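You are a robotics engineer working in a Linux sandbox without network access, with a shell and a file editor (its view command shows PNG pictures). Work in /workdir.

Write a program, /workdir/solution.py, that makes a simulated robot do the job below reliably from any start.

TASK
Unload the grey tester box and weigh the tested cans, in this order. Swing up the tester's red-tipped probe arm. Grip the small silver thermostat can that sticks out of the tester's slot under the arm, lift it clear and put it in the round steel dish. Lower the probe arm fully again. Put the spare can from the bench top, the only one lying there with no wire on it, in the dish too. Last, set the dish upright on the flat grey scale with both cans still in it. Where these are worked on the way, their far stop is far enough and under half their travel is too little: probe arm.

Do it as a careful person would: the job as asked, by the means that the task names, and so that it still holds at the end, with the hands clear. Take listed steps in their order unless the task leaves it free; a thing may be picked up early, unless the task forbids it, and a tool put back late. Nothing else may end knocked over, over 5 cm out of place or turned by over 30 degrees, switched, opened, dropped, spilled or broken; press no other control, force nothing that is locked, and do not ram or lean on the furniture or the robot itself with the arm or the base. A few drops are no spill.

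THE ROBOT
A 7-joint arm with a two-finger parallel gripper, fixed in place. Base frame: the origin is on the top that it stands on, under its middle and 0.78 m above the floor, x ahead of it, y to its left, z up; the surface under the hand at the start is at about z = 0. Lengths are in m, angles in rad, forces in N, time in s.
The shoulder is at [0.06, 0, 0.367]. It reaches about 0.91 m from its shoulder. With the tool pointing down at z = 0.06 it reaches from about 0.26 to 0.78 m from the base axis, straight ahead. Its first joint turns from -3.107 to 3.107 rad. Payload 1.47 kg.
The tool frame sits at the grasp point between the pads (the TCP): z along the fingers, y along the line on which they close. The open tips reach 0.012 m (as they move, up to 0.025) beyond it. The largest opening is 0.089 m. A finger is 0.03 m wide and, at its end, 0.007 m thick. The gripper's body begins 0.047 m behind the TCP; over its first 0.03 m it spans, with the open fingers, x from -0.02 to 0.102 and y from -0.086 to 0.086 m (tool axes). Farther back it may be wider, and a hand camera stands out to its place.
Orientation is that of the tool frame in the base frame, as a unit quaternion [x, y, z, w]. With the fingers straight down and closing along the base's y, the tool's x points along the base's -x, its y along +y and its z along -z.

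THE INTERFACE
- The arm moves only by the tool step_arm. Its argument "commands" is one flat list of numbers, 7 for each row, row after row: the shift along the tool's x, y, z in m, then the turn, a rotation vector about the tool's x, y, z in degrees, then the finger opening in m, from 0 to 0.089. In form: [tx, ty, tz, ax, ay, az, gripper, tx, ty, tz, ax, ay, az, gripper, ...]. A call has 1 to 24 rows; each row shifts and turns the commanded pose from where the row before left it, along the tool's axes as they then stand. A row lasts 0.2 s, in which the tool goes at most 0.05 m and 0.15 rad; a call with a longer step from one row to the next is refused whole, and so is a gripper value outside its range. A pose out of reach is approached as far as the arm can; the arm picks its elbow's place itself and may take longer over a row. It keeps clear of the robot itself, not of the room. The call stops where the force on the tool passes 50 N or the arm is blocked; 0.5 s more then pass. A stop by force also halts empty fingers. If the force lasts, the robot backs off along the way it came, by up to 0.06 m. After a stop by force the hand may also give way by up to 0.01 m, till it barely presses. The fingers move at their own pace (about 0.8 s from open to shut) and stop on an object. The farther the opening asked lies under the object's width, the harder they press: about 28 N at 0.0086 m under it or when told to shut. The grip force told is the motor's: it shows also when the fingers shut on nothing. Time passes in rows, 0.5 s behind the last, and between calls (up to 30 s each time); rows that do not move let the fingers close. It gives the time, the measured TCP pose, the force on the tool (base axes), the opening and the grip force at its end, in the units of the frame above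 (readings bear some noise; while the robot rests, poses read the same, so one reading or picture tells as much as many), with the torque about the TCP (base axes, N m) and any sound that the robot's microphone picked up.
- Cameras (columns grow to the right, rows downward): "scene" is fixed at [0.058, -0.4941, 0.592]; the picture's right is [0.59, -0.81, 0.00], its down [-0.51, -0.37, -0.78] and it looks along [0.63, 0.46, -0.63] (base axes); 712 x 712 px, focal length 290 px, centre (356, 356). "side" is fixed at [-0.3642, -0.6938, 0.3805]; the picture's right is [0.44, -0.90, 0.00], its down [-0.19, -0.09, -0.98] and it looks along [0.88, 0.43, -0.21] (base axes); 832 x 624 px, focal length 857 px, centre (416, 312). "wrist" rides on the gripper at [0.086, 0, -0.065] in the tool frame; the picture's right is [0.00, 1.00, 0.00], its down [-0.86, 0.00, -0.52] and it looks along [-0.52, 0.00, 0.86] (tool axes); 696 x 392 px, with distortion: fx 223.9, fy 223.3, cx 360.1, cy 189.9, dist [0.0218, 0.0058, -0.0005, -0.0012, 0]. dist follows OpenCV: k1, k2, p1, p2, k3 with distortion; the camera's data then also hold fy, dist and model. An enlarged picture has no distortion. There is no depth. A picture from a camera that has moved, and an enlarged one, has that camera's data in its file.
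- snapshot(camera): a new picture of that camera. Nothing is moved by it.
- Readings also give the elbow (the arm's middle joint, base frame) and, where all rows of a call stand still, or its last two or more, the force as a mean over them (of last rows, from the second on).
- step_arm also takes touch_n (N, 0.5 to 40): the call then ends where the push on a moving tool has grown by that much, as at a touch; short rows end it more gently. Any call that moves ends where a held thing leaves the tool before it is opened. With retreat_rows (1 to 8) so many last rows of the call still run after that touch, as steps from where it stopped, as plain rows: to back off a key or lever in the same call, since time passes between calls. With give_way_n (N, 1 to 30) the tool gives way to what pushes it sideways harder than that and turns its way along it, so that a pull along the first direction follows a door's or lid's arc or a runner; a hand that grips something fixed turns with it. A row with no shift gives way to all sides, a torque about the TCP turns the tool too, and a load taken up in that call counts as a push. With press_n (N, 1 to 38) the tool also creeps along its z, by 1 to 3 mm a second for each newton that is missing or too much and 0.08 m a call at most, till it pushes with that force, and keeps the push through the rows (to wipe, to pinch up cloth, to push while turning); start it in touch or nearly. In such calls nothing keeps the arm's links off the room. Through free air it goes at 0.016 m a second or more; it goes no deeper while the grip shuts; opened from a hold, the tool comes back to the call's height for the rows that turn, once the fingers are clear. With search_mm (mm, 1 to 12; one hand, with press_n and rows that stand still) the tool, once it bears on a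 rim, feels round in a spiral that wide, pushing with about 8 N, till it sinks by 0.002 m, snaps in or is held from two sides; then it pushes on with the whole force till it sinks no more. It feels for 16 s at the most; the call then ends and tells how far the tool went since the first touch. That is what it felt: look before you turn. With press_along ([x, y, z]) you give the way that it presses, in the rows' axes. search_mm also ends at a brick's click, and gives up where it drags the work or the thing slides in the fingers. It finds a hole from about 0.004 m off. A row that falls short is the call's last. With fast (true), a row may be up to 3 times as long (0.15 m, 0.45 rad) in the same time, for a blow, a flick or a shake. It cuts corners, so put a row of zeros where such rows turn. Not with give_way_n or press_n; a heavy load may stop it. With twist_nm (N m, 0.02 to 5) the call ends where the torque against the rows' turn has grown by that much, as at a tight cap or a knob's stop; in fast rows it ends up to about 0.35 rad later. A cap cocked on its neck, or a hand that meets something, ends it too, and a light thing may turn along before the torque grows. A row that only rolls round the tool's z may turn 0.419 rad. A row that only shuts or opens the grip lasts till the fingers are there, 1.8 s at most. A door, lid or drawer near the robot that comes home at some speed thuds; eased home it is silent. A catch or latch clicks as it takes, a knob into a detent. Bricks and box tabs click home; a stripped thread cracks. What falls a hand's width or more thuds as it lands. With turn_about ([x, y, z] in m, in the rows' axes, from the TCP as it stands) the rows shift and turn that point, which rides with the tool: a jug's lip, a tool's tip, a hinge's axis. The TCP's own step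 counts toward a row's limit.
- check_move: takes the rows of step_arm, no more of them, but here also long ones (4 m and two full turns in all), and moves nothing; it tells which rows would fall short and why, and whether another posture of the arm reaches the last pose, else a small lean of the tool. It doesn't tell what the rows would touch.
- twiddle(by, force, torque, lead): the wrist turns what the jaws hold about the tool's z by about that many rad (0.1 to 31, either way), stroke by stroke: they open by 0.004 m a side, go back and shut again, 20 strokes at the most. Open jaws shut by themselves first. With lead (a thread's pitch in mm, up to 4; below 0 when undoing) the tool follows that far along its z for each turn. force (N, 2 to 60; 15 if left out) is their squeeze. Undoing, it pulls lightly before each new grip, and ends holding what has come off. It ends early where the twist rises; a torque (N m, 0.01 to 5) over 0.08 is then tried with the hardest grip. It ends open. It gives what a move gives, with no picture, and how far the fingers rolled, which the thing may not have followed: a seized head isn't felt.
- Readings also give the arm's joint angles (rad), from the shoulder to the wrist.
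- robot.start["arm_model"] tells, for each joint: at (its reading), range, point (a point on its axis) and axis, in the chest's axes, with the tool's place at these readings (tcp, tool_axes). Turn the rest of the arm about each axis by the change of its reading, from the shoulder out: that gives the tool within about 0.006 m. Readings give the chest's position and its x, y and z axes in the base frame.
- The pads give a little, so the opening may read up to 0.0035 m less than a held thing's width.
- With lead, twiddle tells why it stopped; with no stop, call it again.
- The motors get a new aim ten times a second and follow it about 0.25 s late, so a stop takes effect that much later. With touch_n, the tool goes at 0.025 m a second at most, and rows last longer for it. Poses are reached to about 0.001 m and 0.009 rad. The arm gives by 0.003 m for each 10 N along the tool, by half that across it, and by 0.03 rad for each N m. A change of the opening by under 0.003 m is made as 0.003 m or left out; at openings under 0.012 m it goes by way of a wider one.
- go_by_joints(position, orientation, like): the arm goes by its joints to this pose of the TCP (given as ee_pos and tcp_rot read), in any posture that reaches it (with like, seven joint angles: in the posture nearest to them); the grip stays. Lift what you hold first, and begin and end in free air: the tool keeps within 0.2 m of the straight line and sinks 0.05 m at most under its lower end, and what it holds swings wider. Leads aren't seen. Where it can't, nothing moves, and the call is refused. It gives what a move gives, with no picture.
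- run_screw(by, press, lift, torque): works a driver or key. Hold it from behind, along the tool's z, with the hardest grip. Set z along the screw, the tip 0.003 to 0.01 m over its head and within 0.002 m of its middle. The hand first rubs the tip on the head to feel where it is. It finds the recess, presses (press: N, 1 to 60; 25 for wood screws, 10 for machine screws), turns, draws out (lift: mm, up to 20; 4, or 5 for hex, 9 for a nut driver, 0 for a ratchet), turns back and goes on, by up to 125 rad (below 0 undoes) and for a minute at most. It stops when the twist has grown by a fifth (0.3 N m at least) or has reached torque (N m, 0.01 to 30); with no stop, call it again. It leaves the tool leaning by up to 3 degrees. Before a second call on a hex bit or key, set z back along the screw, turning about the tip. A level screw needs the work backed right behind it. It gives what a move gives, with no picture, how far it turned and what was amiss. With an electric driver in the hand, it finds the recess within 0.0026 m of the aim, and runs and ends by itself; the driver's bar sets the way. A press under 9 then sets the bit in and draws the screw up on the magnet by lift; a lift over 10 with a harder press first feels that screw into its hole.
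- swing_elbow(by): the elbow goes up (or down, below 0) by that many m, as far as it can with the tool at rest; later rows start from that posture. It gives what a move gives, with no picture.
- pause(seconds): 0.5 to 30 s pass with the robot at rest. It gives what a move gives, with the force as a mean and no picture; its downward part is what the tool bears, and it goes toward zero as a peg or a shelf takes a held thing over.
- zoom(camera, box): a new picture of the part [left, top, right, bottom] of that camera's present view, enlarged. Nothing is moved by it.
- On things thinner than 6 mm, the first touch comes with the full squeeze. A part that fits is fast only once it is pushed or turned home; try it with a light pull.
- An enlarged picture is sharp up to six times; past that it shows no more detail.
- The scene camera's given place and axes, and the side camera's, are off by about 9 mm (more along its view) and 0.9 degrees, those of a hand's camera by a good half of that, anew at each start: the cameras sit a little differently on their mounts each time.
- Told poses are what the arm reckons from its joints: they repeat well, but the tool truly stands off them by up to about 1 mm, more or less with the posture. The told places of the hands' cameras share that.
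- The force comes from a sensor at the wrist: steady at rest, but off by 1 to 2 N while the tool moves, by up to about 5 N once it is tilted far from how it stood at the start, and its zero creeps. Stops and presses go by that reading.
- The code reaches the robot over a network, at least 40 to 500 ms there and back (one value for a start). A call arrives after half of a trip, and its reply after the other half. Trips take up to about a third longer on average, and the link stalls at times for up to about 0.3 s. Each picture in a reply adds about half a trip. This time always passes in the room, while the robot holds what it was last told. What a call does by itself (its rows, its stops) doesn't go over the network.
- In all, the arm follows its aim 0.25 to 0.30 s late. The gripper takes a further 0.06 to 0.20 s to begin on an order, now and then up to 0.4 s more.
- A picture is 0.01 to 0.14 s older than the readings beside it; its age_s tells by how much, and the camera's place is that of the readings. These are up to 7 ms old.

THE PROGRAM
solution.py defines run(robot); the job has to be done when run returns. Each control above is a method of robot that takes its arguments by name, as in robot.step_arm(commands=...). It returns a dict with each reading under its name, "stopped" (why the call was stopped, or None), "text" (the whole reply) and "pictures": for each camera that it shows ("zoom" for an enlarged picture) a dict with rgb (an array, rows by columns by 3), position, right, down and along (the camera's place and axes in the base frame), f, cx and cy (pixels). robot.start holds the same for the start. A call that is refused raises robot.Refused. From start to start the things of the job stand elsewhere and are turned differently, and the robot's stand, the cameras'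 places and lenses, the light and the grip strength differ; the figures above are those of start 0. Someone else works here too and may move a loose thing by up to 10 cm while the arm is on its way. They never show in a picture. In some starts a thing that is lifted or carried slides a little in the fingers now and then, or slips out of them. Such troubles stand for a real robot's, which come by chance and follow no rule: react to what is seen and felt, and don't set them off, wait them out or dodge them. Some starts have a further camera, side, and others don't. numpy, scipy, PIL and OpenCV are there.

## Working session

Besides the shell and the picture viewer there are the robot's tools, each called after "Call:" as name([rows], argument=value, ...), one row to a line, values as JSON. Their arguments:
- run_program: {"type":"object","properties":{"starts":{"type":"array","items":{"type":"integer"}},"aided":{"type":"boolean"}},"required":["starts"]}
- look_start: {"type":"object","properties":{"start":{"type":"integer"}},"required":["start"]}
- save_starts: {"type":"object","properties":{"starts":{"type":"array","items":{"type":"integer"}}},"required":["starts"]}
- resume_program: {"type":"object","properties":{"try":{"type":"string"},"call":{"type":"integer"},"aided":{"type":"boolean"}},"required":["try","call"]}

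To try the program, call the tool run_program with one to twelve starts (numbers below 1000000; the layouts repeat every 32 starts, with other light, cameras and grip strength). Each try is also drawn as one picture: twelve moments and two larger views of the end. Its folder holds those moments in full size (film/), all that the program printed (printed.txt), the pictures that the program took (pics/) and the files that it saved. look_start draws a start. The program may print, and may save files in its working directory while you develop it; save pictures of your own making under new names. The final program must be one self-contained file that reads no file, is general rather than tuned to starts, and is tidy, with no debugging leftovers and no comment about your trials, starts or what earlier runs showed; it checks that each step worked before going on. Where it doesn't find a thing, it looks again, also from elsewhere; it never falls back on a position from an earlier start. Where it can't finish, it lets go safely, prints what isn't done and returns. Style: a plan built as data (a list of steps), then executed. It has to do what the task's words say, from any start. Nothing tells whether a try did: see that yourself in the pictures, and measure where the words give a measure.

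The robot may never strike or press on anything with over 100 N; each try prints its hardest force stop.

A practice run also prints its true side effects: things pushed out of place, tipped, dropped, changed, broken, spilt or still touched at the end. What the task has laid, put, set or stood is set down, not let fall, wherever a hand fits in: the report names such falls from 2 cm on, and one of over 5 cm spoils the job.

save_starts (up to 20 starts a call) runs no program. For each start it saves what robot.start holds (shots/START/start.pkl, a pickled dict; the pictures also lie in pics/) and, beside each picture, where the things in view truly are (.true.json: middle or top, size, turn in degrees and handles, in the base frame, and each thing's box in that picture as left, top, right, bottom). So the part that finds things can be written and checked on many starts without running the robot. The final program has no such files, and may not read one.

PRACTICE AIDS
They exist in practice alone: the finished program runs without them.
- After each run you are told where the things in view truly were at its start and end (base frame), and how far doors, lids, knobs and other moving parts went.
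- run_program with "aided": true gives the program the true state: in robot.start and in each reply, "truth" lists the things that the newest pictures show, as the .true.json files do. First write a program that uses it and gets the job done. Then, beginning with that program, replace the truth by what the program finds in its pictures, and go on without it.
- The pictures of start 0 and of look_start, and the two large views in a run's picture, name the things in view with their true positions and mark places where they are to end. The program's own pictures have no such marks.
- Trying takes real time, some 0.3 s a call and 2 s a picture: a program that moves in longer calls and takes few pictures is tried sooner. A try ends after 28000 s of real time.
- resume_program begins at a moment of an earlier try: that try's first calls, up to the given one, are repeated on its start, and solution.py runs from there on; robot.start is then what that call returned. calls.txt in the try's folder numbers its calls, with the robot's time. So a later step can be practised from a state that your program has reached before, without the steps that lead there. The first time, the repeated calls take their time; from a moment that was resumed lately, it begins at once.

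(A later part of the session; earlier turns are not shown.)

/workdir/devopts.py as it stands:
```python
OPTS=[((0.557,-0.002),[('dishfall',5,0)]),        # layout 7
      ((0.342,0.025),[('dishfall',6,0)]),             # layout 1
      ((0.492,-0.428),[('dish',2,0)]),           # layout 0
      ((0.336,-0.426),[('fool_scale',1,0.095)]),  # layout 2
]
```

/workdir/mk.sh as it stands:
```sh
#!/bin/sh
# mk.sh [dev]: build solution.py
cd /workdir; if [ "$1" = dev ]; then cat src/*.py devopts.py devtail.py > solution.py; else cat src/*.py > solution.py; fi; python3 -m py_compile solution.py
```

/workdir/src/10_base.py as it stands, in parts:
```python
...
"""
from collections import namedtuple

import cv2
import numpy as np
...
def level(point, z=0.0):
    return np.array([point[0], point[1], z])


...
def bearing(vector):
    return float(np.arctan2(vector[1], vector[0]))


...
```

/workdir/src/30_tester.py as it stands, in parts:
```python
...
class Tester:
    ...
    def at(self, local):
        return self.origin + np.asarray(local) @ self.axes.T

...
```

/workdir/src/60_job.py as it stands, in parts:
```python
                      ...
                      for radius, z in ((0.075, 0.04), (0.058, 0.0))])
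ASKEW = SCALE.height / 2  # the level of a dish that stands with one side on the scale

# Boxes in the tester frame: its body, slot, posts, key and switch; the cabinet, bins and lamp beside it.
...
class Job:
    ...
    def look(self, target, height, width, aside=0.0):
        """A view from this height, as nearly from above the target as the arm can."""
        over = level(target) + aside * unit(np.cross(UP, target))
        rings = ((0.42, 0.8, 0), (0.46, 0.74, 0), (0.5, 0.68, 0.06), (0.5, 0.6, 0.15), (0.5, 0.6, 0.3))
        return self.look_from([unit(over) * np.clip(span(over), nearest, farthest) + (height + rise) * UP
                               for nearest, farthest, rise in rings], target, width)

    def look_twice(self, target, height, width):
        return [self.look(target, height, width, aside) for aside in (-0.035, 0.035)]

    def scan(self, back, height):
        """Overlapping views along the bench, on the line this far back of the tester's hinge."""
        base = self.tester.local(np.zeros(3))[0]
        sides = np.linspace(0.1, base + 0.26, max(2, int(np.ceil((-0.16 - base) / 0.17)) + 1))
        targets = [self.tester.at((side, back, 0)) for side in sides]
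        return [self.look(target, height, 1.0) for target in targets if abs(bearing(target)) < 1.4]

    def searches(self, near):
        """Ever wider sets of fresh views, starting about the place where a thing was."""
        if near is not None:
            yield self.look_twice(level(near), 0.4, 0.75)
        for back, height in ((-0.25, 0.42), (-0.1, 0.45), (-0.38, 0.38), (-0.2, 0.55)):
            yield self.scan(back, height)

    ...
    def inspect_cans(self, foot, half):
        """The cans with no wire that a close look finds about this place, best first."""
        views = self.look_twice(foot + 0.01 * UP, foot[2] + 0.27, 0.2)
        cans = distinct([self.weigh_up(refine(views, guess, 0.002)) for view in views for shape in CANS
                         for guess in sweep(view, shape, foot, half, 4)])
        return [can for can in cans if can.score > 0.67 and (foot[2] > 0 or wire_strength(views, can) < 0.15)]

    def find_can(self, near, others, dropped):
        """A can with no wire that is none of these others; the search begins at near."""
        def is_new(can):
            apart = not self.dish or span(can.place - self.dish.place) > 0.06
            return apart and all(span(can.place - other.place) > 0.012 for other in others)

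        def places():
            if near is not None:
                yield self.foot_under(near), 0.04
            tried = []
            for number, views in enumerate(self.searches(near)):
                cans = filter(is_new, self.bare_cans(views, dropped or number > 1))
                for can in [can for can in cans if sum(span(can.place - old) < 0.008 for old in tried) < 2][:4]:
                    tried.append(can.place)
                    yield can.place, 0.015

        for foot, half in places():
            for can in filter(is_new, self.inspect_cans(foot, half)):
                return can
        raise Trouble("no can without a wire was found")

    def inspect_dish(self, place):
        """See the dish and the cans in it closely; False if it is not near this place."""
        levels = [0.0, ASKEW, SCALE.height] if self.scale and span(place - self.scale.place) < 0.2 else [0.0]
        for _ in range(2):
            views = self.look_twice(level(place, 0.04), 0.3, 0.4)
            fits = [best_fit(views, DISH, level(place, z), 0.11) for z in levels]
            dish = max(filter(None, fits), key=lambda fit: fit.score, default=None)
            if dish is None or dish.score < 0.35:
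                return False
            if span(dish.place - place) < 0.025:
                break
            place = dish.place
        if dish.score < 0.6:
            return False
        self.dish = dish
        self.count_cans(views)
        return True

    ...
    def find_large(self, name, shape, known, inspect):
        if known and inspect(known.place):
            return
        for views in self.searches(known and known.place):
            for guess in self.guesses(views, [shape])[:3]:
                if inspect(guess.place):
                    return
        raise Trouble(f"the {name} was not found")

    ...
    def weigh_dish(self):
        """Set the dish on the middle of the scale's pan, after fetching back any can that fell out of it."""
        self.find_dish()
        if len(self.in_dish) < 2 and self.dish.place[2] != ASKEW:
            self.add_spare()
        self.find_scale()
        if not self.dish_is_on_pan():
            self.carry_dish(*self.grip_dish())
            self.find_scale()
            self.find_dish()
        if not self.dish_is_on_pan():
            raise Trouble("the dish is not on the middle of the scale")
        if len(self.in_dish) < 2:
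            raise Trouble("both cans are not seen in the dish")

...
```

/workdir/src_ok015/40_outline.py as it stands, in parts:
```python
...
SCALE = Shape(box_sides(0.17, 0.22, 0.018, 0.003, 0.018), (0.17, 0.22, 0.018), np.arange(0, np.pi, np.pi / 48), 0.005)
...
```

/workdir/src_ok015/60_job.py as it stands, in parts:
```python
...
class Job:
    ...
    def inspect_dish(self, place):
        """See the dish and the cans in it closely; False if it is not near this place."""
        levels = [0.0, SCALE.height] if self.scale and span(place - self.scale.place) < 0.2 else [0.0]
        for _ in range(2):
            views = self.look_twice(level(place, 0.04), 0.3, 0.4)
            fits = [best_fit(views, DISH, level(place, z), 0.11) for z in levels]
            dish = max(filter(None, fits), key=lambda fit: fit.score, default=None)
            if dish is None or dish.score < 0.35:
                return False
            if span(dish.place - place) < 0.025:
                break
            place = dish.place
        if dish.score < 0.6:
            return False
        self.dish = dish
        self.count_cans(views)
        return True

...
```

View /workdir/start0/pics/000_scene.png

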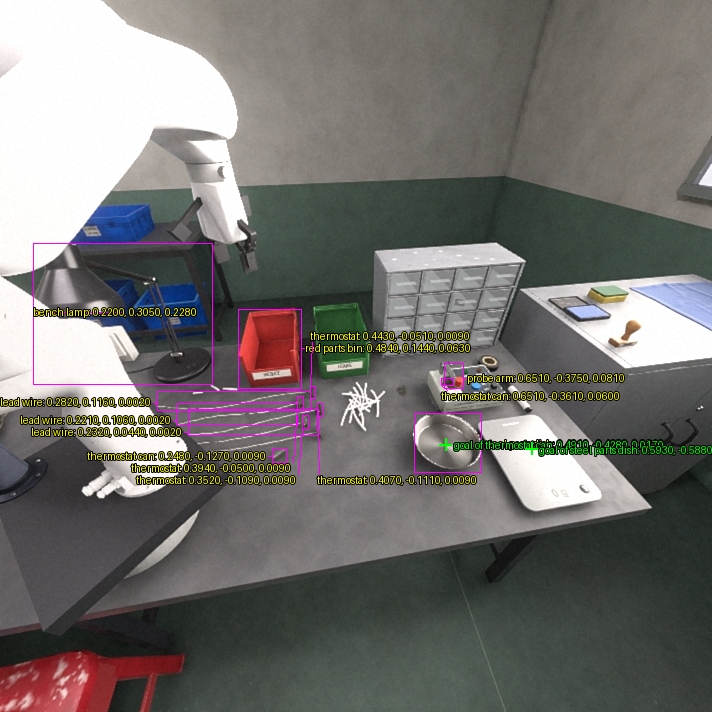

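```bash
cd /workdir && cp -r src src_ok022 && python3 - <<'E'
import re
p='src/60_job.py'; s=open(p).read()
def rep(a,b):
    global s
    assert s.count(a)==1,(s.count(a),a); s=s.replace(a,b)
rep("ASKEW = SCALE.height / 2  # the level of a dish that stands with one side on the scale\n","")
rep("levels = [0.0, ASKEW, SCALE.height] if","levels = [0.0, SCALE.height] if")
rep("if len(self.in_dish) < 2 and self.dish.place[2] != ASKEW:","if len(self.in_dish) < 2:")
rep("""        targets = [self.tester.at((side, back, 0)) for side in sides]
        return [self.look(target, height, 1.0) for target in targets if abs(bearing(target)) < 1.4]
""","""        views = []
        for target in (self.tester.at((side, back, 0)) for side in sides):
            if abs(bearing(target)) < 1.4:
                with suppress(OutOfReach):
                    views.append(self.look(target, height, 1.0))
        return views
""")
rep("""        if near is not None:
            yield self.look_twice(level(near), 0.4, 0.75)
""","""        if near is not None:
            with suppress(OutOfReach):
                yield self.look_twice(level(near), 0.4, 0.75)
""")
rep("""        for foot, half in places():
            for can in filter(is_new, self.inspect_cans(foot, half)):
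                return can
""","""        for foot, half in places():
            with suppress(OutOfReach):
                for can in filter(is_new, self.inspect_cans(foot, half)):
                    return can
""")
rep("""        if known and inspect(known.place):
            return
        for views in self.searches(known and known.place):
            for guess in self.guesses(views, [shape])[:3]:
                if inspect(guess.place):
                    return
""","""        \"\"\"Inspect the place where a thing was, then those that wider searches suggest, until it is seen.\"\"\"
        def guesses():
            if known:
                yield known
            for views in self.searches(known and known.place):
                yield from self.guesses(views, [shape])[:3]

        for guess in guesses():
            with suppress(OutOfReach):
                if inspect(guess.place):
                    return
""")
open(p,'w').write(s)
p='src/10_base.py'; s=open(p).read()
rep("from collections import namedtuple\n","from collections import namedtuple\nfrom contextlib import suppress\n")
open(p,'w').write(s)
E
cp devopts.py devopts_022.py; echo "OPTS=[]" > devopts.py; ./mk.sh dev; python3 mock.py layouts 0 5 11 2>&1 | tail
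```

```text
0 te0.77 d[0.49, -0.43] c[0.25, -0.13]170 p0.84 | up 0s | can1(30) z111 3s | down 1s | can2(0) z80 2s | dish z50 4s
5 te0.58 d[0.36, -0.01] c[0.34, 0.11]91 p0.67 | up 1s | can1(15) z150 3s | down 1s | can2(0) z65 2s | dish z50 5s
11 te0.60 d[0.3, -0.03] c[0.54, 0.13]155 p0.68 | up 0s | can1(30) z111 3s | down 1s | can2(0) z68 2s | dish z50 5s
```

Call:
run_program(starts=[3200,6756,10662,14629,38440,80105,128042,224043,288044,384045,640046,960047], aided=true)

```text
start 3200: the program ran to its end; ended at 408 s after 250 calls; force stops 0; side effects: none; picture: runs/023_start3200/film.png
truly, at the start (base frame, m): probe arm middle [0.651, -0.374, 0.081], turned to -3.0 degrees (shut -3.0, open 100.0); thermostat can middle [0.651, -0.36, 0.06], turned -45.0 degrees; steel parts dish middle [0.492, -0.428, 0.021], turned -127.0 degrees; thermostat can middle [0.248, -0.126, 0.009], turned -10.0 degrees; counting scale pan top [0.593, -0.588, 0.018], turned -45.0 degrees; thermostat middle [0.443, -0.05, 0.009], turned 37.0 degrees; thermostat middle [0.394, -0.05, 0.009], turned 54.0 degrees; thermostat middle [0.407, -0.111, 0.009], turned 46.0 degrees; red parts bin middle [0.484, 0.144, 0.063], turned -45.0 degrees; green parts bin middle [0.632, -0.004, 0.063], turned -45.0 degrees; thermostat middle [0.353, -0.108, 0.009], turned 52.0 degrees; sleeve middle [0.504, -0.171, 0.009], turned -74.0 degrees; sleeve middle [0.488, -0.18, 0.011], turned 68.0 degrees; sleeve middle [0.45, -0.171, 0.002], turned 17.0 degrees; sleeve middle [0.479, -0.201, 0.019], turned -28.0 degrees; sleeve middle [0.514, -0.17, 0.006], turned -137.0 degrees
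truly, at the end (base frame, m): probe arm middle [0.651, -0.374, 0.081], turned to -3.0 degrees (shut -3.0, open 100.0); thermostat can middle [0.58, -0.601, 0.041], turned -47.0 degrees; steel parts dish middle [0.593, -0.588, 0.039], turned -129.0 degrees; thermostat can middle [0.608, -0.575, 0.041], turned 18.0 degrees; counting scale pan top [0.593, -0.588, 0.018], turned -45.0 degrees; counting scale middle [0.58, -0.601, 0.009], turned -45.0 degrees; test key middle [0.683, -0.428, 0.055], slid to -0.0 (shut 0.0, open 0.004); tester power switch middle [0.707, -0.466, 0.058], slid to 0.0 (shut 0.0, open 0.018); counting scale tare button middle [0.558, -0.701, 0.019], slid to -0.0 (shut 0.0, open 0.002); marker pen middle [0.774, -0.519, 0.009], turned 45.0 degrees; sleeve middle [0.518, -0.218, 0.005], turned -137.0 degrees; sleeve middle [0.514, -0.211, 0.007], turned -8.0 degrees; sleeve middle [0.479, -0.201, 0.019], turned -28.0 degrees; sleeve middle [0.462, -0.198, 0.008], turned -122.0 degrees; sleeve middle [0.448, -0.203, 0.006], turned 59.0 degrees; sleeve middle [0.526, -0.182, 0.005], turned -139.0 degrees
truly, parts that move: probe arm turns from -3 (shut) to 100 (open) degrees: -3 at the start, -3 to 100 on the way, -3 at the end; top left small parts cabinet drawer slides from 0 (shut) to 125 (open) mm: 0 at the start, 0 to 0 on the way, 0 at the end; second left small parts cabinet drawer slides from 0 (shut) to 125 (open) mm: 0 at the start, 0 to 0 on the way, 0 at the end; top second small parts cabinet drawer slides from 0 (shut) to 125 (open) mm: 0 at the start, 0 to 0 on the way, 0 at the end; second second small parts cabinet drawer slides from 0 (shut) to 125 (open) mm: 0 at the start, 0 to 0 on the way, 0 at the end; third left small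 parts cabinet drawer slides from 0 (shut) to 125 (open) mm: 0 at the start, 0 to 0 on the way, 0 at the end; top third small parts cabinet drawer slides from 0 (shut) to 125 (open) mm: 0 at the start, 0 to 0 on the way, 0 at the end; third second small parts cabinet drawer slides from 0 (shut) to 125 (open) mm: 0 at the start, 0 to 0 on the way, 0 at the end

start 6756: the program ran to its end; ended at 346 s after 255 calls; force stops 0; side effects: none; picture: runs/023_start6756/film.png
truly, at the start (base frame, m): probe arm middle [0.775, 0.245, 0.081], turned to -3.0 degrees (shut -3.0, open 100.0); thermostat can middle [0.765, 0.255, 0.06], turned 0.0 degrees; steel parts dish middle [0.599, -0.014, 0.021], turned 156.0 degrees; thermostat can middle [0.371, -0.026, 0.009], turned -25.0 degrees; counting scale pan top [0.847, 0.053, 0.018], turned 0.0 degrees; lead wire middle [0.167, 0.331, 0.002]; lead wire middle [0.183, 0.245, 0.002]; sleeve offcut middle [0.16, 0.385, 0.002], turned -12.0 degrees; lead wire middle [0.131, 0.282, 0.002]; bench lamp middle [-0.01, 0.421, 0.228], turned 0.0 degrees; sleeve offcut middle [0.115, 0.397, 0.002], turned -42.0 degrees; lead wire middle [0.143, 0.209, 0.002]; red parts bin middle [0.29, 0.494, 0.063], turned 0.0 degrees; lead wire middle [0.175, 0.179, 0.002]; thermostat middle [0.364, 0.293, 0.009], turned 99.0 degrees; sleeve offcut middle [0.07, 0.385, 0.002], turned 1.0 degrees
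truly, at the end (base frame, m): probe arm middle [0.775, 0.245, 0.081], turned to -3.0 degrees (shut -3.0, open 100.0); thermostat can middle [0.849, 0.07, 0.041], turned -4.0 degrees; steel parts dish middle [0.848, 0.052, 0.039], turned 153.0 degrees; thermostat can middle [0.845, 0.023, 0.041], turned 1.0 degrees; counting scale pan top [0.847, 0.053, 0.018], turned 0.0 degrees; counting scale middle [0.847, 0.035, 0.009], turned 0.0 degrees; test key middle [0.835, 0.23, 0.055], slid to -0.0 (shut 0.0, open 0.004); tester power switch middle [0.88, 0.22, 0.058], slid to 0.0 (shut 0.0, open 0.018); counting scale tare button middle [0.902, -0.051, 0.019], slid to -0.0 (shut 0.0, open 0.002); marker pen middle [0.927, 0.23, 0.009], turned 90.0 degrees; sleeve middle [0.571, 0.262, 0.005], turned -92.0 degrees; sleeve middle [0.563, 0.264, 0.007], turned 37.0 degrees; sleeve middle [0.531, 0.247, 0.019], turned 17.0 degrees; sleeve middle [0.511, 0.223, 0.006], turned 104.0 degrees; sleeve middle [0.517, 0.237, 0.008], turned -77.0 degrees; sleeve middle [0.522, 0.268, 0.011], turned 113.0 degrees
truly, parts that move: probe arm turns from -3 (shut) to 100 (open) degrees: -3 at the start, -3 to 100 on the way, -3 at the end; test key slides from 0 (shut) to 4 (open) mm: -0 at the start, -0 to -0 on the way, -0 at the end; tester power switch slides from 0 (shut) to 18 (open) mm: 0 at the start, 0 to 0 on the way, 0 at the end; top left small parts cabinet drawer slides from 0 (shut) to 125 (open) mm: 0 at the start, 0 to 0 on the way, 0 at the end; top second small parts cabinet drawer slides from 0 (shut) to 125 (open) mm: 0 at the start, 0 to 0 on the way, 0 at the end; second left small parts cabinet drawer slides from 0 (shut) to 125 (open) mm: 0 at the start,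 0 to 0 on the way, 0 at the end; second second small parts cabinet drawer slides from 0 (shut) to 125 (open) mm: 0 at the start, 0 to 0 on the way, 0 at the end; counting scale tare button slides from 0 (shut) to 2 (open) mm: -0 at the start, -0 to -0 on the way, -0 at the end

start 10662: the program ran to its end; ended at 388 s after 249 calls; force stops 0; side effects: none; picture: runs/023_start10662/film.png
truly, at the start (base frame, m): probe arm middle [0.625, 0.195, 0.081], turned to -3.0 degrees (shut -3.0, open 100.0); thermostat can middle [0.615, 0.205, 0.06], turned 0.0 degrees; steel parts dish middle [0.495, -0.051, 0.021], turned -12.0 degrees; thermostat can middle [0.24, 0.046, 0.009], turned -61.0 degrees; counting scale pan top [0.729, 0.003, 0.018], turned 0.0 degrees; thermostat middle [0.259, 0.135, 0.009], turned 92.0 degrees; thermostat middle [0.226, 0.173, 0.009], turned 97.0 degrees; lead wire middle [0.025, 0.129, 0.002]; lead wire middle [-0.007, 0.159, 0.002]; lead wire middle [0.033, 0.195, 0.002]; thermostat middle [0.266, 0.209, 0.009], turned 91.0 degrees; thermostat middle [0.214, 0.243, 0.009], turned 99.0 degrees; sleeve middle [0.361, 0.173, 0.006], turned 104.0 degrees; sleeve middle [0.339, 0.197, 0.002], turned 62.0 degrees; lead wire middle [-0.019, 0.232, 0.002]; sleeve middle [0.367, 0.187, 0.008], turned -77.0 degrees
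truly, at the end (base frame, m): probe arm middle [0.625, 0.195, 0.081], turned to -3.0 degrees (shut -3.0, open 100.0); thermostat can middle [0.727, 0.021, 0.041], turned 0.0 degrees; steel parts dish middle [0.729, 0.002, 0.039], turned -12.0 degrees; thermostat can middle [0.749, -0.017, 0.041], turned -31.0 degrees; counting scale pan top [0.729, 0.003, 0.018], turned 0.0 degrees; counting scale middle [0.729, -0.015, 0.009], turned 0.0 degrees; test key middle [0.685, 0.18, 0.055], slid to -0.0 (shut 0.0, open 0.004); tester power switch middle [0.73, 0.17, 0.058], slid to 0.0 (shut 0.0, open 0.018); counting scale tare button middle [0.784, -0.101, 0.019], slid to -0.0 (shut 0.0, open 0.002); marker pen middle [0.809, 0.18, 0.009], turned 90.0 degrees; sleeve middle [0.421, 0.212, 0.005], turned -92.0 degrees; sleeve middle [0.413, 0.214, 0.007], turned 37.0 degrees; insulating tape middle [0.799, 0.31, 0.01], turned 0.0 degrees; sleeve middle [0.381, 0.197, 0.019], turned 17.0 degrees; sleeve middle [0.367, 0.187, 0.008], turned -77.0 degrees; sleeve middle [0.361, 0.173, 0.006], turned 104.0 degrees
truly, parts that move: probe arm turns from -3 (shut) to 100 (open) degrees: -3 at the start, -3 to 100 on the way, -3 at the end; test key slides from 0 (shut) to 4 (open) mm: -0 at the start, -0 to -0 on the way, -0 at the end; tester power switch slides from 0 (shut) to 18 (open) mm: 0 at the start, 0 to 0 on the way, 0 at the end; top second small parts cabinet drawer slides from 0 (shut) to 125 (open) mm: 0 at the start, 0 to 0 on the way, 0 at the end; top left small parts cabinet drawer slides from 0 (shut) to 125 (open) mm: 0 at the start, 0 to 0 on the way, 0 at the end; top third small parts cabinet drawer slides from 0 (shut) to 125 (open) mm: 0 at the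 start, 0 to 0 on the way, 0 at the end; second second small parts cabinet drawer slides from 0 (shut) to 125 (open) mm: 0 at the start, 0 to 0 on the way, 0 at the end; second left small parts cabinet drawer slides from 0 (shut) to 125 (open) mm: 0 at the start, 0 to 0 on the way, 0 at the end

start 14629: the program ran to its end; ended at 341 s after 245 calls; force stops 0; side effects: none; picture: runs/023_start14629/film.png
truly, at the start (base frame, m): probe arm middle [0.525, 0.195, 0.081], turned to -3.0 degrees (shut -3.0, open 100.0); thermostat can middle [0.506, 0.232, 0.059], turned -162.0 degrees; steel parts dish middle [0.363, -0.014, 0.021], turned 117.0 degrees; thermostat can middle [0.336, 0.114, 0.009], turned 91.0 degrees; counting scale pan top [0.67, -0.051, 0.018], turned 0.0 degrees; test key middle [0.585, 0.18, 0.055], slid to -0.0 (shut 0.0, open 0.004); tester power switch middle [0.63, 0.17, 0.058], slid to 0.0 (shut 0.0, open 0.018); sleeve middle [0.321, 0.212, 0.005], turned -92.0 degrees; sleeve middle [0.281, 0.197, 0.019], turned 17.0 degrees; sleeve middle [0.313, 0.214, 0.007], turned 37.0 degrees; counting scale middle [0.67, -0.069, 0.009], turned 0.0 degrees; sleeve middle [0.267, 0.187, 0.008], turned -77.0 degrees; sleeve middle [0.261, 0.173, 0.006], turned 104.0 degrees; sleeve middle [0.272, 0.218, 0.011], turned 113.0 degrees; sleeve middle [0.301, 0.243, 0.005], turned -94.0 degrees; sleeve middle [0.274, 0.223, 0.006], turned -89.0 degrees
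truly, at the end (base frame, m): probe arm middle [0.525, 0.195, 0.081], turned to -3.0 degrees (shut -3.0, open 100.0); thermostat can middle [0.67, -0.033, 0.041], turned -162.0 degrees; steel parts dish middle [0.671, -0.05, 0.039], turned 117.0 degrees; thermostat can middle [0.672, -0.068, 0.041], turned 90.0 degrees; counting scale pan top [0.67, -0.051, 0.018], turned 0.0 degrees; counting scale middle [0.67, -0.069, 0.009], turned 0.0 degrees; tester power switch middle [0.63, 0.17, 0.058], slid to 0.0 (shut 0.0, open 0.018); test key middle [0.585, 0.18, 0.055], slid to -0.0 (shut 0.0, open 0.004); counting scale tare button middle [0.725, -0.155, 0.019], slid to -0.0 (shut 0.0, open 0.002); marker pen middle [0.75, 0.126, 0.009], turned 90.0 degrees; insulating tape middle [0.74, 0.256, 0.01], turned 0.0 degrees; sleeve middle [0.321, 0.212, 0.005], turned -92.0 degrees; sleeve middle [0.313, 0.214, 0.007], turned 37.0 degrees; sleeve middle [0.281, 0.197, 0.019], turned 17.0 degrees; sleeve middle [0.267, 0.187, 0.008], turned -77.0 degrees; sleeve middle [0.261, 0.173, 0.006], turned 104.0 degrees
truly, parts that move: probe arm turns from -3 (shut) to 100 (open) degrees: -3 at the start, -3 to 100 on the way, -3 at the end; test key slides from 0 (shut) to 4 (open) mm: -0 at the start, -0 to -0 on the way, -0 at the end; tester power switch slides from 0 (shut) to 18 (open) mm: 0 at the start, 0 to 0 on the way, 0 at the end; top second small parts cabinet drawer slides from 0 (shut) to 125 (open) mm: 0 at the start, 0 to 0 on the way, 0 at the end; top third small parts cabinet drawer slides from 0 (shut) to 125 (open) mm: 0 at the start, 0 to 0 on the way, 0 at the end; top left small parts cabinet drawer slides from 0 (shut) to 125 (open) mm: 0 at the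 start, 0 to 0 on the way, 0 at the end; top right small parts cabinet drawer slides from 0 (shut) to 125 (open) mm: 0 at the start, 0 to 0 on the way, 0 at the end; second second small parts cabinet drawer slides from 0 (shut) to 125 (open) mm: 0 at the start, 0 to 0 on the way, 0 at the end

start 38440: the program ran to its end; ended at 372 s after 249 calls; force stops 0; side effects: none; picture: runs/023_start38440/film.png
truly, at the start (base frame, m): probe arm middle [0.775, 0.245, 0.081], turned to -3.0 degrees (shut -3.0, open 100.0); thermostat can middle [0.765, 0.255, 0.06], turned 0.0 degrees; steel parts dish middle [0.602, -0.041, 0.021], turned 175.0 degrees; thermostat can middle [0.695, 0.144, 0.009], turned 48.0 degrees; counting scale pan top [0.874, 0.053, 0.018], turned 0.0 degrees; thermostat middle [0.409, 0.185, 0.009], turned 92.0 degrees
truly, at the end (base frame, m): probe arm middle [0.775, 0.245, 0.081], turned to -3.0 degrees (shut -3.0, open 100.0); thermostat can middle [0.874, 0.073, 0.041], turned 1.0 degrees; steel parts dish middle [0.874, 0.055, 0.039], turned 176.0 degrees; thermostat can middle [0.873, 0.028, 0.041], turned -11.0 degrees; counting scale pan top [0.874, 0.053, 0.018], turned 0.0 degrees; counting scale middle [0.874, 0.035, 0.009], turned 0.0 degrees; test key middle [0.835, 0.23, 0.055], slid to -0.0 (shut 0.0, open 0.004); tester power switch middle [0.88, 0.22, 0.058], slid to 0.0 (shut 0.0, open 0.018); counting scale tare button middle [0.929, -0.051, 0.019], slid to -0.0 (shut 0.0, open 0.002); marker pen middle [0.954, 0.23, 0.009], turned 90.0 degrees; sleeve middle [0.571, 0.262, 0.005], turned -92.0 degrees; sleeve middle [0.563, 0.264, 0.007], turned 37.0 degrees; sleeve middle [0.531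, 0.247, 0.019], turned 17.0 degrees; sleeve middle [0.517, 0.237, 0.008], turned -77.0 degrees; sleeve middle [0.511, 0.223, 0.006], turned 104.0 degrees; sleeve middle [0.522, 0.268, 0.011], turned 113.0 degrees
truly, parts that move: probe arm turns from -3 (shut) to 100 (open) degrees: -3 at the start, -3 to 100 on the way, -3 at the end; test key slides from 0 (shut) to 4 (open) mm: -0 at the start, -0 to -0 on the way, -0 at the end; top left small parts cabinet drawer slides from 0 (shut) to 125 (open) mm: 0 at the start, 0 to 0 on the way, 0 at the end; tester power switch slides from 0 (shut) to 18 (open) mm: 0 at the start, 0 to 0 on the way, 0 at the end; top second small parts cabinet drawer slides from 0 (shut) to 125 (open) mm: 0 at the start, 0 to 0 on the way, 0 at the end; second left small parts cabinet drawer slides from 0 (shut) to 125 (open) mm: 0 at the start, 0 to 0 on the way, 0 at the end; second second small parts cabinet drawer slides from 0 (shut) to 125 (open) mm: 0 at the start, 0 to 0 on the way, 0 at the end; counting scale tare button slides from 0 (shut) to 2 (open) mm: -0 at the start, -0 to -0 on the way, -0 at the end

start 80105: the program ran to its end; ended at 340 s after 259 calls; force stops 0; side effects: none; picture: runs/023_start80105/film.png
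truly, at the start (base frame, m): probe arm middle [0.575, 0.245, 0.081], turned to -3.0 degrees (shut -3.0, open 100.0); thermostat can middle [0.565, 0.255, 0.06], turned 0.0 degrees; steel parts dish middle [0.468, -0.015, 0.021], turned -179.0 degrees; thermostat can middle [0.266, 0.013, 0.009], turned 101.0 degrees; counting scale pan top [0.72, 0.002, 0.018], turned 0.0 degrees; test key middle [0.635, 0.23, 0.055], slid to -0.0 (shut 0.0, open 0.004); counting scale middle [0.72, -0.016, 0.009], turned 0.0 degrees; tester power switch middle [0.68, 0.22, 0.058], slid to 0.0 (shut 0.0, open 0.018); sleeve middle [0.331, 0.247, 0.019], turned 17.0 degrees; sleeve middle [0.311, 0.223, 0.006], turned 104.0 degrees; sleeve middle [0.317, 0.237, 0.008], turned -77.0 degrees; sleeve middle [0.371, 0.262, 0.005], turned -92.0 degrees; sleeve middle [0.363, 0.264, 0.007], turned 37.0 degrees; sleeve middle [0.322, 0.268, 0.011], turned 113.0 degrees; sleeve middle [0.307, 0.254, 0.002], turned -111.0 degrees; sleeve middle [0.289, 0.247, 0.002], turned 62.0 degrees
truly, at the end (base frame, m): probe arm middle [0.575, 0.245, 0.081], turned to -3.0 degrees (shut -3.0, open 100.0); thermostat can middle [0.733, 0.012, 0.041], turned -2.0 degrees; steel parts dish middle [0.72, 0.0, 0.039], turned 180.0 degrees; thermostat can middle [0.72, -0.029, 0.041], turned 100.0 degrees; counting scale pan top [0.72, 0.002, 0.018], turned 0.0 degrees; counting scale middle [0.72, -0.016, 0.009], turned 0.0 degrees; tester power switch middle [0.68, 0.22, 0.058], slid to 0.0 (shut 0.0, open 0.018); test key middle [0.635, 0.23, 0.055], slid to -0.0 (shut 0.0, open 0.004); counting scale tare button middle [0.775, -0.102, 0.019], slid to -0.0 (shut 0.0, open 0.002); marker pen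 middle [0.8, 0.179, 0.009], turned 90.0 degrees; insulating tape middle [0.79, 0.309, 0.01], turned 0.0 degrees; sleeve middle [0.371, 0.262, 0.005], turned -92.0 degrees; sleeve middle [0.363, 0.264, 0.007], turned 37.0 degrees; sleeve middle [0.331, 0.247, 0.019], turned 17.0 degrees; sleeve middle [0.317, 0.237, 0.008], turned -77.0 degrees; sleeve middle [0.311, 0.223, 0.006], turned 104.0 degrees
truly, parts that move: probe arm turns from -3 (shut) to 100 (open) degrees: -3 at the start, -3 to 100 on the way, -3 at the end; test key slides from 0 (shut) to 4 (open) mm: -0 at the start, -0 to -0 on the way, -0 at the end; tester power switch slides from 0 (shut) to 18 (open) mm: 0 at the start, 0 to 0 on the way, 0 at the end; top second small parts cabinet drawer slides from 0 (shut) to 125 (open) mm: 0 at the start, 0 to 0 on the way, 0 at the end; top left small parts cabinet drawer slides from 0 (shut) to 125 (open) mm: 0 at the start, 0 to 0 on the way, 0 at the end; top third small parts cabinet drawer slides from 0 (shut) to 125 (open) mm: 0 at the start, 0 to 0 on the way, 0 at the end; counting scale tare button slides from 0 (shut) to 2 (open) mm: -0 at the start, -0 to -0 on the way, -0 at the end; second second small parts cabinet drawer slides from 0 (shut) to 125 (open) mm: 0 at the start, 0 to 0 on the way, 0 at the end

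start 128042: the program ran to its end; ended at 382 s after 255 calls; force stops 0; side effects: none; picture: runs/023_start128042/film.png
truly, at the start (base frame, m): probe arm middle [0.575, 0.245, 0.081], turned to -3.0 degrees (shut -3.0, open 100.0); thermostat can middle [0.565, 0.255, 0.06], turned 0.0 degrees; steel parts dish middle [0.551, -0.033, 0.021], turned -6.0 degrees; thermostat can middle [0.384, 0.114, 0.009], turned -115.0 degrees; counting scale pan top [0.756, 0.053, 0.018], turned 0.0 degrees; sleeve middle [0.331, 0.247, 0.019], turned 17.0 degrees; sleeve middle [0.311, 0.223, 0.006], turned 104.0 degrees; sleeve middle [0.317, 0.237, 0.008], turned -77.0 degrees; sleeve middle [0.322, 0.268, 0.011], turned 113.0 degrees; thermostat middle [0.209, 0.185, 0.009], turned 92.0 degrees; sleeve middle [0.371, 0.262, 0.005], turned -92.0 degrees; sleeve middle [0.363, 0.264, 0.007], turned 37.0 degrees; sleeve middle [0.289, 0.247, 0.002], turned 62.0 degrees; sleeve middle [0.307, 0.254, 0.002], turned -111.0 degrees; sleeve middle [0.324, 0.273, 0.006], turned -89.0 degrees; sleeve middle [0.327, 0.285, 0.009], turned -29.0 degrees
truly, at the end (base frame, m): probe arm middle [0.575, 0.245, 0.081], turned to -3.0 degrees (shut -3.0, open 100.0); thermostat can middle [0.757, 0.073, 0.041], turned -3.0 degrees; steel parts dish middle [0.756, 0.054, 0.039], turned -8.0 degrees; thermostat can middle [0.756, 0.035, 0.041], turned -89.0 degrees; counting scale pan top [0.756, 0.053, 0.018], turned 0.0 degrees; tester power switch middle [0.68, 0.22, 0.058], slid to 0.0 (shut 0.0, open 0.018); counting scale middle [0.756, 0.035, 0.009], turned 0.0 degrees; test key middle [0.635, 0.23, 0.055], slid to -0.0 (shut 0.0, open 0.004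); counting scale tare button middle [0.811, -0.051, 0.019], slid to -0.0 (shut 0.0, open 0.002); marker pen middle [0.836, 0.23, 0.009], turned 90.0 degrees; insulating tape middle [0.826, 0.36, 0.01], turned 0.0 degrees; thermostat can middle [0.679, 0.482, 0.167], turned -25.0 degrees; rubber stamp middle [1.06, 0.26, 0.159], turned 0.0 degrees; sleeve middle [0.371, 0.262, 0.005], turned -92.0 degrees; sleeve middle [0.363, 0.264, 0.007], turned 37.0 degrees; sleeve middle [0.331, 0.247, 0.019], turned 17.0 degrees
truly, parts that move: probe arm turns from -3 (shut) to 100 (open) degrees: -3 at the start, -3 to 100 on the way, -3 at the end; test key slides from 0 (shut) to 4 (open) mm: -0 at the start, -0 to -0 on the way, -0 at the end; tester power switch slides from 0 (shut) to 18 (open) mm: 0 at the start, 0 to 0 on the way, 0 at the end; top second small parts cabinet drawer slides from 0 (shut) to 125 (open) mm: 0 at the start, 0 to 0 on the way, 0 at the end; top left small parts cabinet drawer slides from 0 (shut) to 125 (open) mm: 0 at the start, 0 to 0 on the way, 0 at the end; top third small parts cabinet drawer slides from 0 (shut) to 125 (open) mm: 0 at the start, 0 to 0 on the way, 0 at the end; second left small parts cabinet drawer slides from 0 (shut) to 125 (open) mm: 0 at the start, 0 to 0 on the way, 0 at the end; counting scale tare button slides from 0 (shut) to 2 (open) mm: -0 at the start, -0 to -0 on the way, -0 at the end

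start 224043: the program ran to its end; ended at 335 s after 245 calls; force stops 0; side effects: none; picture: runs/023_start224043/film.png
truly, at the start (base frame, m): probe arm middle [0.525, 0.245, 0.081], turned to -3.0 degrees (shut -3.0, open 100.0); thermostat can middle [0.515, 0.255, 0.06], turned 0.0 degrees; steel parts dish middle [0.302, -0.034, 0.021], turned -167.0 degrees; thermostat can middle [0.535, 0.13, 0.009], turned -25.0 degrees; counting scale pan top [0.67, 0.093, 0.018], turned 0.0 degrees; top left small parts cabinet drawer middle [0.435, 0.525, 0.248], slid to 0.0 (shut 0.0, open 0.125); top second small parts cabinet drawer middle [0.532, 0.525, 0.248], slid to 0.0 (shut 0.0, open 0.125); second left small parts cabinet drawer middle [0.435, 0.525, 0.175], slid to 0.0 (shut 0.0, open 0.125); second second small parts cabinet drawer middle [0.532, 0.525, 0.175], slid to 0.0 (shut 0.0, open 0.125); top third small parts cabinet drawer middle [0.629, 0.525, 0.248], slid to 0.0 (shut 0.0, open 0.125); thermostat can middle [0.629, 0.482, 0.167], turned -25.0 degrees; third left small parts cabinet drawer middle [0.435, 0.525, 0.102], slid to 0.0 (shut 0.0, open 0.125); second third small parts cabinet drawer middle [0.629, 0.525, 0.175], slid to 0.0 (shut 0.0, open 0.125); third second small parts cabinet drawer middle [0.532, 0.525, 0.102], slid to 0.0 (shut 0.0, open 0.125); test key middle [0.585, 0.23, 0.055], slid to -0.0 (shut 0.0, open 0.004); sleeve middle [0.321, 0.262, 0.005], turned -92.0 degrees
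truly, at the end (base frame, m): probe arm middle [0.525, 0.245, 0.081], turned to -3.0 degrees (shut -3.0, open 100.0); thermostat can middle [0.685, 0.086, 0.041], turned -60.0 degrees; steel parts dish middle [0.67, 0.099, 0.039], turned -168.0 degrees; thermostat can middle [0.65, 0.117, 0.041], turned -25.0 degrees; counting scale pan top [0.67, 0.093, 0.018], turned 0.0 degrees; tester power switch middle [0.63, 0.22, 0.058], slid to 0.0 (shut 0.0, open 0.018); test key middle [0.585, 0.23, 0.055], slid to -0.0 (shut 0.0, open 0.004); counting scale middle [0.67, 0.075, 0.009], turned 0.0 degrees; counting scale tare button middle [0.725, -0.011, 0.019], slid to -0.0 (shut 0.0, open 0.002); marker pen middle [0.75, 0.27, 0.009], turned 90.0 degrees; thermostat can middle [0.629, 0.482, 0.167], turned -25.0 degrees; sleeve middle [0.321, 0.262, 0.005], turned -92.0 degrees; insulating tape middle [0.74, 0.4, 0.01], turned 0.0 degrees; sleeve middle [0.313, 0.264, 0.007], turned 37.0 degrees; sleeve middle [0.281, 0.247, 0.019], turned 17.0 degrees; sleeve middle [0.301, 0.293, 0.005], turned -94.0 degrees
truly, parts that move: probe arm turns from -3 (shut) to 100 (open) degrees: -3 at the start, -3 to 100 on the way, -3 at the end; top left small parts cabinet drawer slides from 0 (shut) to 125 (open) mm: 0 at the start, 0 to 0 on the way, 0 at the end; top second small parts cabinet drawer slides from 0 (shut) to 125 (open) mm: 0 at the start, 0 to 0 on the way, 0 at the end; second left small parts cabinet drawer slides from 0 (shut) to 125 (open) mm: 0 at the start, 0 to 0 on the way, 0 at the end; second second small parts cabinet drawer slides from 0 (shut) to 125 (open) mm: 0 at the start, 0 to 0 on the way, 0 at the end; top third small parts cabinet drawer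 slides from 0 (shut) to 125 (open) mm: 0 at the start, 0 to 0 on the way, 0 at the end; third left small parts cabinet drawer slides from 0 (shut) to 125 (open) mm: 0 at the start, 0 to 0 on the way, 0 at the end; second third small parts cabinet drawer slides from 0 (shut) to 125 (open) mm: 0 at the start, 0 to 0 on the way, 0 at the end

start 288044: the program ran to its end; ended at 354 s after 249 calls; force stops 0; side effects: none; picture: runs/023_start288044/film.png
truly, at the start (base frame, m): probe arm middle [0.625, 0.245, 0.081], turned to -3.0 degrees (shut -3.0, open 100.0); thermostat can middle [0.615, 0.255, 0.06], turned 0.0 degrees; steel parts dish middle [0.535, 0.034, 0.021], turned -180.0 degrees; thermostat can middle [0.348, -0.066, 0.009], turned -156.0 degrees; counting scale pan top [0.77, 0.01, 0.018], turned 0.0 degrees; sleeve middle [0.381, 0.247, 0.019], turned 17.0 degrees; sleeve middle [0.361, 0.223, 0.006], turned 104.0 degrees; sleeve middle [0.367, 0.237, 0.008], turned -77.0 degrees; sleeve middle [0.421, 0.262, 0.005], turned -92.0 degrees; thermostat middle [0.259, 0.185, 0.009], turned 92.0 degrees; sleeve middle [0.413, 0.264, 0.007], turned 37.0 degrees; test key middle [0.685, 0.23, 0.055], slid to -0.0 (shut 0.0, open 0.004); sleeve middle [0.372, 0.268, 0.011], turned 113.0 degrees; sleeve middle [0.357, 0.254, 0.002], turned -111.0 degrees; sleeve middle [0.339, 0.247, 0.002], turned 62.0 degrees; sleeve middle [0.374, 0.273, 0.006], turned -89.0 degrees
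truly, at the end (base frame, m): probe arm middle [0.625, 0.245, 0.081], turned to -3.0 degrees (shut -3.0, open 100.0); thermostat can middle [0.768, -0.009, 0.041], turned -3.0 degrees; steel parts dish middle [0.77, 0.009, 0.039], turned 177.0 degrees; thermostat can middle [0.769, 0.025, 0.041], turned -99.0 degrees; counting scale pan top [0.77, 0.01, 0.018], turned 0.0 degrees; counting scale middle [0.77, -0.008, 0.009], turned 0.0 degrees; tester power switch middle [0.73, 0.22, 0.058], slid to 0.0 (shut 0.0, open 0.018); test key middle [0.685, 0.23, 0.055], slid to -0.0 (shut 0.0, open 0.004); counting scale tare button middle [0.825, -0.094, 0.019], slid to -0.0 (shut 0.0, open 0.002); marker pen middle [0.85, 0.187, 0.009], turned 90.0 degrees; insulating tape middle [0.84, 0.317, 0.01], turned 0.0 degrees; sleeve middle [0.421, 0.262, 0.005], turned -92.0 degrees; sleeve middle [0.413, 0.264, 0.007], turned 37.0 degrees; sleeve middle [0.381, 0.247, 0.019], turned 17.0 degrees; sleeve middle [0.367, 0.237, 0.008], turned -77.0 degrees; sleeve middle [0.361, 0.223, 0.006], turned 104.0 degrees
truly, parts that move: probe arm turns from -3 (shut) to 100 (open) degrees: -3 at the start, -3 to 100 on the way, -3 at the end; test key slides from 0 (shut) to 4 (open) mm: -0 at the start, -0 to -0 on the way, -0 at the end; tester power switch slides from 0 (shut) to 18 (open) mm: 0 at the start, 0 to 0 on the way, 0 at the end; top second small parts cabinet drawer slides from 0 (shut) to 125 (open) mm: 0 at the start, 0 to 0 on the way, 0 at the end; top third small parts cabinet drawer slides from 0 (shut) to 125 (open) mm: 0 at the start, 0 to 0 on the way, 0 at the end; second left small parts cabinet drawer slides from 0 (shut) to 125 (open) mm: 0 at the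 start, 0 to 0 on the way, 0 at the end; counting scale tare button slides from 0 (shut) to 2 (open) mm: -0 at the start, -0 to -0 on the way, -0 at the end; second second small parts cabinet drawer slides from 0 (shut) to 125 (open) mm: 0 at the start, 0 to 0 on the way, 0 at the end

start 384045: the program ran to its end; ended at 325 s after 252 calls; force stops 0; side effects: none; picture: runs/023_start384045/film.png
truly, at the start (base frame, m): probe arm middle [0.525, 0.195, 0.081], turned to -3.0 degrees (shut -3.0, open 100.0); thermostat can middle [0.515, 0.205, 0.06], turned 0.0 degrees; steel parts dish middle [0.493, -0.072, 0.021], turned -82.0 degrees; thermostat can middle [0.226, 0.093, 0.009], turned 54.0 degrees; counting scale pan top [0.714, 0.003, 0.018], turned 0.0 degrees; counting scale middle [0.714, -0.015, 0.009], turned 0.0 degrees; test key middle [0.585, 0.18, 0.055], slid to -0.0 (shut 0.0, open 0.004); tester power switch middle [0.63, 0.17, 0.058], slid to 0.0 (shut 0.0, open 0.018); counting scale tare button middle [0.769, -0.101, 0.019], slid to -0.0 (shut 0.0, open 0.002)
truly, at the end (base frame, m): probe arm middle [0.525, 0.195, 0.081], turned to -3.0 degrees (shut -3.0, open 100.0); thermostat can middle [0.718, -0.015, 0.041], turned -31.0 degrees; steel parts dish middle [0.716, 0.002, 0.039], turned -83.0 degrees; thermostat can middle [0.728, 0.016, 0.041], turned 53.0 degrees; counting scale pan top [0.714, 0.003, 0.018], turned 0.0 degrees; tester power switch middle [0.63, 0.17, 0.058], slid to 0.0 (shut 0.0, open 0.018); counting scale middle [0.714, -0.015, 0.009], turned 0.0 degrees; test key middle [0.585, 0.18, 0.055], slid to -0.0 (shut 0.0, open 0.004); counting scale tare button middle [0.769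, -0.101, 0.019], slid to -0.0 (shut 0.0, open 0.002); marker pen middle [0.794, 0.18, 0.009], turned 90.0 degrees; insulating tape middle [0.784, 0.31, 0.01], turned 0.0 degrees; thermostat can middle [0.629, 0.432, 0.167], turned -25.0 degrees; rubber stamp middle [1.01, 0.21, 0.159], turned 0.0 degrees; sleeve middle [0.321, 0.212, 0.005], turned -92.0 degrees; sleeve middle [0.313, 0.214, 0.007], turned 37.0 degrees; sleeve middle [0.281, 0.197, 0.019], turned 17.0 degrees
truly, parts that move: probe arm turns from -3 (shut) to 100 (open) degrees: -3 at the start, -3 to 100 on the way, -3 at the end; test key slides from 0 (shut) to 4 (open) mm: -0 at the start, -0 to -0 on the way, -0 at the end; tester power switch slides from 0 (shut) to 18 (open) mm: 0 at the start, 0 to 0 on the way, 0 at the end; counting scale tare button slides from 0 (shut) to 2 (open) mm: -0 at the start, -0 to -0 on the way, -0 at the end; top second small parts cabinet drawer slides from 0 (shut) to 125 (open) mm: 0 at the start, 0 to 0 on the way, 0 at the end; top third small parts cabinet drawer slides from 0 (shut) to 125 (open) mm: 0 at the start, 0 to 0 on the way, 0 at the end; top left small parts cabinet drawer slides from 0 (shut) to 125 (open) mm: 0 at the start, 0 to 0 on the way, 0 at the end; second second small parts cabinet drawer slides from 0 (shut) to 125 (open) mm: 0 at the start, 0 to 0 on the way, 0 at the end

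start 640046: the program ran to its end; ended at 333 s after 253 calls; force stops 0; side effects: none; picture: runs/023_start640046/film.png
truly, at the start (base frame, m): probe arm middle [0.525, 0.195, 0.081], turned to -3.0 degrees (shut -3.0, open 100.0); thermostat can middle [0.515, 0.205, 0.06], turned 0.0 degrees; steel parts dish middle [0.43, -0.055, 0.021], turned 103.0 degrees; thermostat can middle [0.267, -0.092, 0.009], turned 114.0 degrees; counting scale pan top [0.67, 0.05, 0.018], turned 0.0 degrees; test key middle [0.585, 0.18, 0.055], slid to -0.0 (shut 0.0, open 0.004); tester power switch middle [0.63, 0.17, 0.058], slid to 0.0 (shut 0.0, open 0.018); counting scale middle [0.67, 0.032, 0.009], turned 0.0 degrees; sleeve middle [0.281, 0.197, 0.019], turned 17.0 degrees; sleeve middle [0.321, 0.212, 0.005], turned -92.0 degrees; sleeve middle [0.313, 0.214, 0.007], turned 37.0 degrees; sleeve middle [0.267, 0.187, 0.008], turned -77.0 degrees; sleeve middle [0.261, 0.173, 0.006], turned 104.0 degrees; sleeve middle [0.272, 0.218, 0.011], turned 113.0 degrees; sleeve middle [0.301, 0.243, 0.005], turned -94.0 degrees; sleeve middle [0.274, 0.223, 0.006], turned -89.0 degrees
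truly, at the end (base frame, m): probe arm middle [0.525, 0.195, 0.081], turned to -3.0 degrees (shut -3.0, open 100.0); thermostat can middle [0.672, 0.033, 0.041], turned -28.0 degrees; steel parts dish middle [0.67, 0.052, 0.039], turned 105.0 degrees; thermostat can middle [0.669, 0.07, 0.041], turned 86.0 degrees; counting scale pan top [0.67, 0.05, 0.018], turned 0.0 degrees; tester power switch middle [0.63, 0.17, 0.058], slid to 0.0 (shut 0.0, open 0.018); test key middle [0.585, 0.18, 0.055], slid to -0.0 (shut 0.0, open 0.004); counting scale middle [0.67, 0.032, 0.009], turned 0.0 degrees; counting scale tare button middle [0.725, -0.054, 0.019], slid to -0.0 (shut 0.0, open 0.002); marker pen middle [0.75, 0.227, 0.009], turned 90.0 degrees; thermostat can middle [0.629, 0.432, 0.167], turned -25.0 degrees; sleeve middle [0.321, 0.212, 0.005], turned -92.0 degrees; insulating tape middle [0.74, 0.357, 0.01], turned 0.0 degrees; sleeve middle [0.313, 0.214, 0.007], turned 37.0 degrees; sleeve middle [0.281, 0.197, 0.019], turned 17.0 degrees; sleeve middle [0.301, 0.243, 0.005], turned -94.0 degrees
truly, parts that move: probe arm turns from -3 (shut) to 100 (open) degrees: -3 at the start, -3 to 100 on the way, -3 at the end; test key slides from 0 (shut) to 4 (open) mm: -0 at the start, -0 to -0 on the way, -0 at the end; tester power switch slides from 0 (shut) to 18 (open) mm: 0 at the start, 0 to 0 on the way, 0 at the end; top second small parts cabinet drawer slides from 0 (shut) to 125 (open) mm: 0 at the start, 0 to 0 on the way, 0 at the end; top third small parts cabinet drawer slides from 0 (shut) to 125 (open) mm: 0 at the start, 0 to 0 on the way, 0 at the end; top left small parts cabinet drawer slides from 0 (shut) to 125 (open) mm: 0 at the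 start, 0 to 0 on the way, 0 at the end; second second small parts cabinet drawer slides from 0 (shut) to 125 (open) mm: 0 at the start, 0 to 0 on the way, 0 at the end; top right small parts cabinet drawer slides from 0 (shut) to 125 (open) mm: 0 at the start, 0 to 0 on the way, 0 at the end

start 960047: the program ran to its end; ended at 344 s after 256 calls; force stops 0; side effects: none; picture: runs/023_start960047/film.png
truly, at the start (base frame, m): probe arm middle [0.575, 0.245, 0.081], turned to -3.0 degrees (shut -3.0, open 100.0); thermostat can middle [0.565, 0.255, 0.06], turned 0.0 degrees; steel parts dish middle [0.505, 0.101, 0.021], turned 101.0 degrees; thermostat can middle [0.342, -0.047, 0.009], turned 41.0 degrees; counting scale pan top [0.72, 0.078, 0.018], turned 0.0 degrees; sleeve middle [0.331, 0.247, 0.019], turned 17.0 degrees; sleeve middle [0.322, 0.268, 0.011], turned 113.0 degrees; sleeve middle [0.317, 0.237, 0.008], turned -77.0 degrees; sleeve middle [0.327, 0.285, 0.009], turned -29.0 degrees; sleeve middle [0.311, 0.223, 0.006], turned 104.0 degrees; sleeve middle [0.324, 0.273, 0.006], turned -89.0 degrees; sleeve middle [0.307, 0.254, 0.002], turned -111.0 degrees; sleeve middle [0.289, 0.247, 0.002], turned 62.0 degrees; sleeve middle [0.363, 0.264, 0.007], turned 37.0 degrees; sleeve middle [0.334, 0.293, 0.006], turned -92.0 degrees; sleeve middle [0.371, 0.262, 0.005], turned -92.0 degrees
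truly, at the end (base frame, m): probe arm middle [0.575, 0.245, 0.081], turned to -3.0 degrees (shut -3.0, open 100.0); thermostat can middle [0.72, 0.064, 0.041], turned 2.0 degrees; steel parts dish middle [0.719, 0.081, 0.039], turned 103.0 degrees; thermostat can middle [0.737, 0.102, 0.041], turned 43.0 degrees; counting scale pan top [0.72, 0.078, 0.018], turned 0.0 degrees; tester power switch middle [0.68, 0.22, 0.058], slid to 0.0 (shut 0.0, open 0.018); test key middle [0.635, 0.23, 0.055], slid to -0.0 (shut 0.0, open 0.004); counting scale middle [0.72, 0.06, 0.009], turned 0.0 degrees; counting scale tare button middle [0.775, -0.026, 0.019], slid to -0.0 (shut 0.0, open 0.002); marker pen middle [0.8, 0.255, 0.009], turned 90.0 degrees; insulating tape middle [0.79, 0.385, 0.01], turned 0.0 degrees; sleeve middle [0.371, 0.262, 0.005], turned -92.0 degrees; thermostat can middle [0.679, 0.482, 0.167], turned -25.0 degrees; sleeve middle [0.363, 0.264, 0.007], turned 37.0 degrees; sleeve middle [0.331, 0.247, 0.019], turned 17.0 degrees; sleeve middle [0.317, 0.237, 0.008], turned -77.0 degrees
truly, parts that move: probe arm turns from -3 (shut) to 100 (open) degrees: -3 at the start, -3 to 100 on the way, -3 at the end; top left small parts cabinet drawer slides from 0 (shut) to 125 (open) mm: 0 at the start, 0 to 0 on the way, 0 at the end; test key slides from 0 (shut) to 4 (open) mm: -0 at the start, -0 to -0 on the way, -0 at the end; tester power switch slides from 0 (shut) to 18 (open) mm: 0 at the start, 0 to 0 on the way, 0 at the end; top second small parts cabinet drawer slides from 0 (shut) to 125 (open) mm: 0 at the start, 0 to 0 on the way, 0 at the end; top third small parts cabinet drawer slides from 0 (shut) to 125 (open) mm: 0 at the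 start, 0 to 0 on the way, 0 at the end; second left small parts cabinet drawer slides from 0 (shut) to 125 (open) mm: 0 at the start, 0 to 0 on the way, 0 at the end; counting scale tare button slides from 0 (shut) to 2 (open) mm: -0 at the start, -0 to -0 on the way, -0 at the end
```

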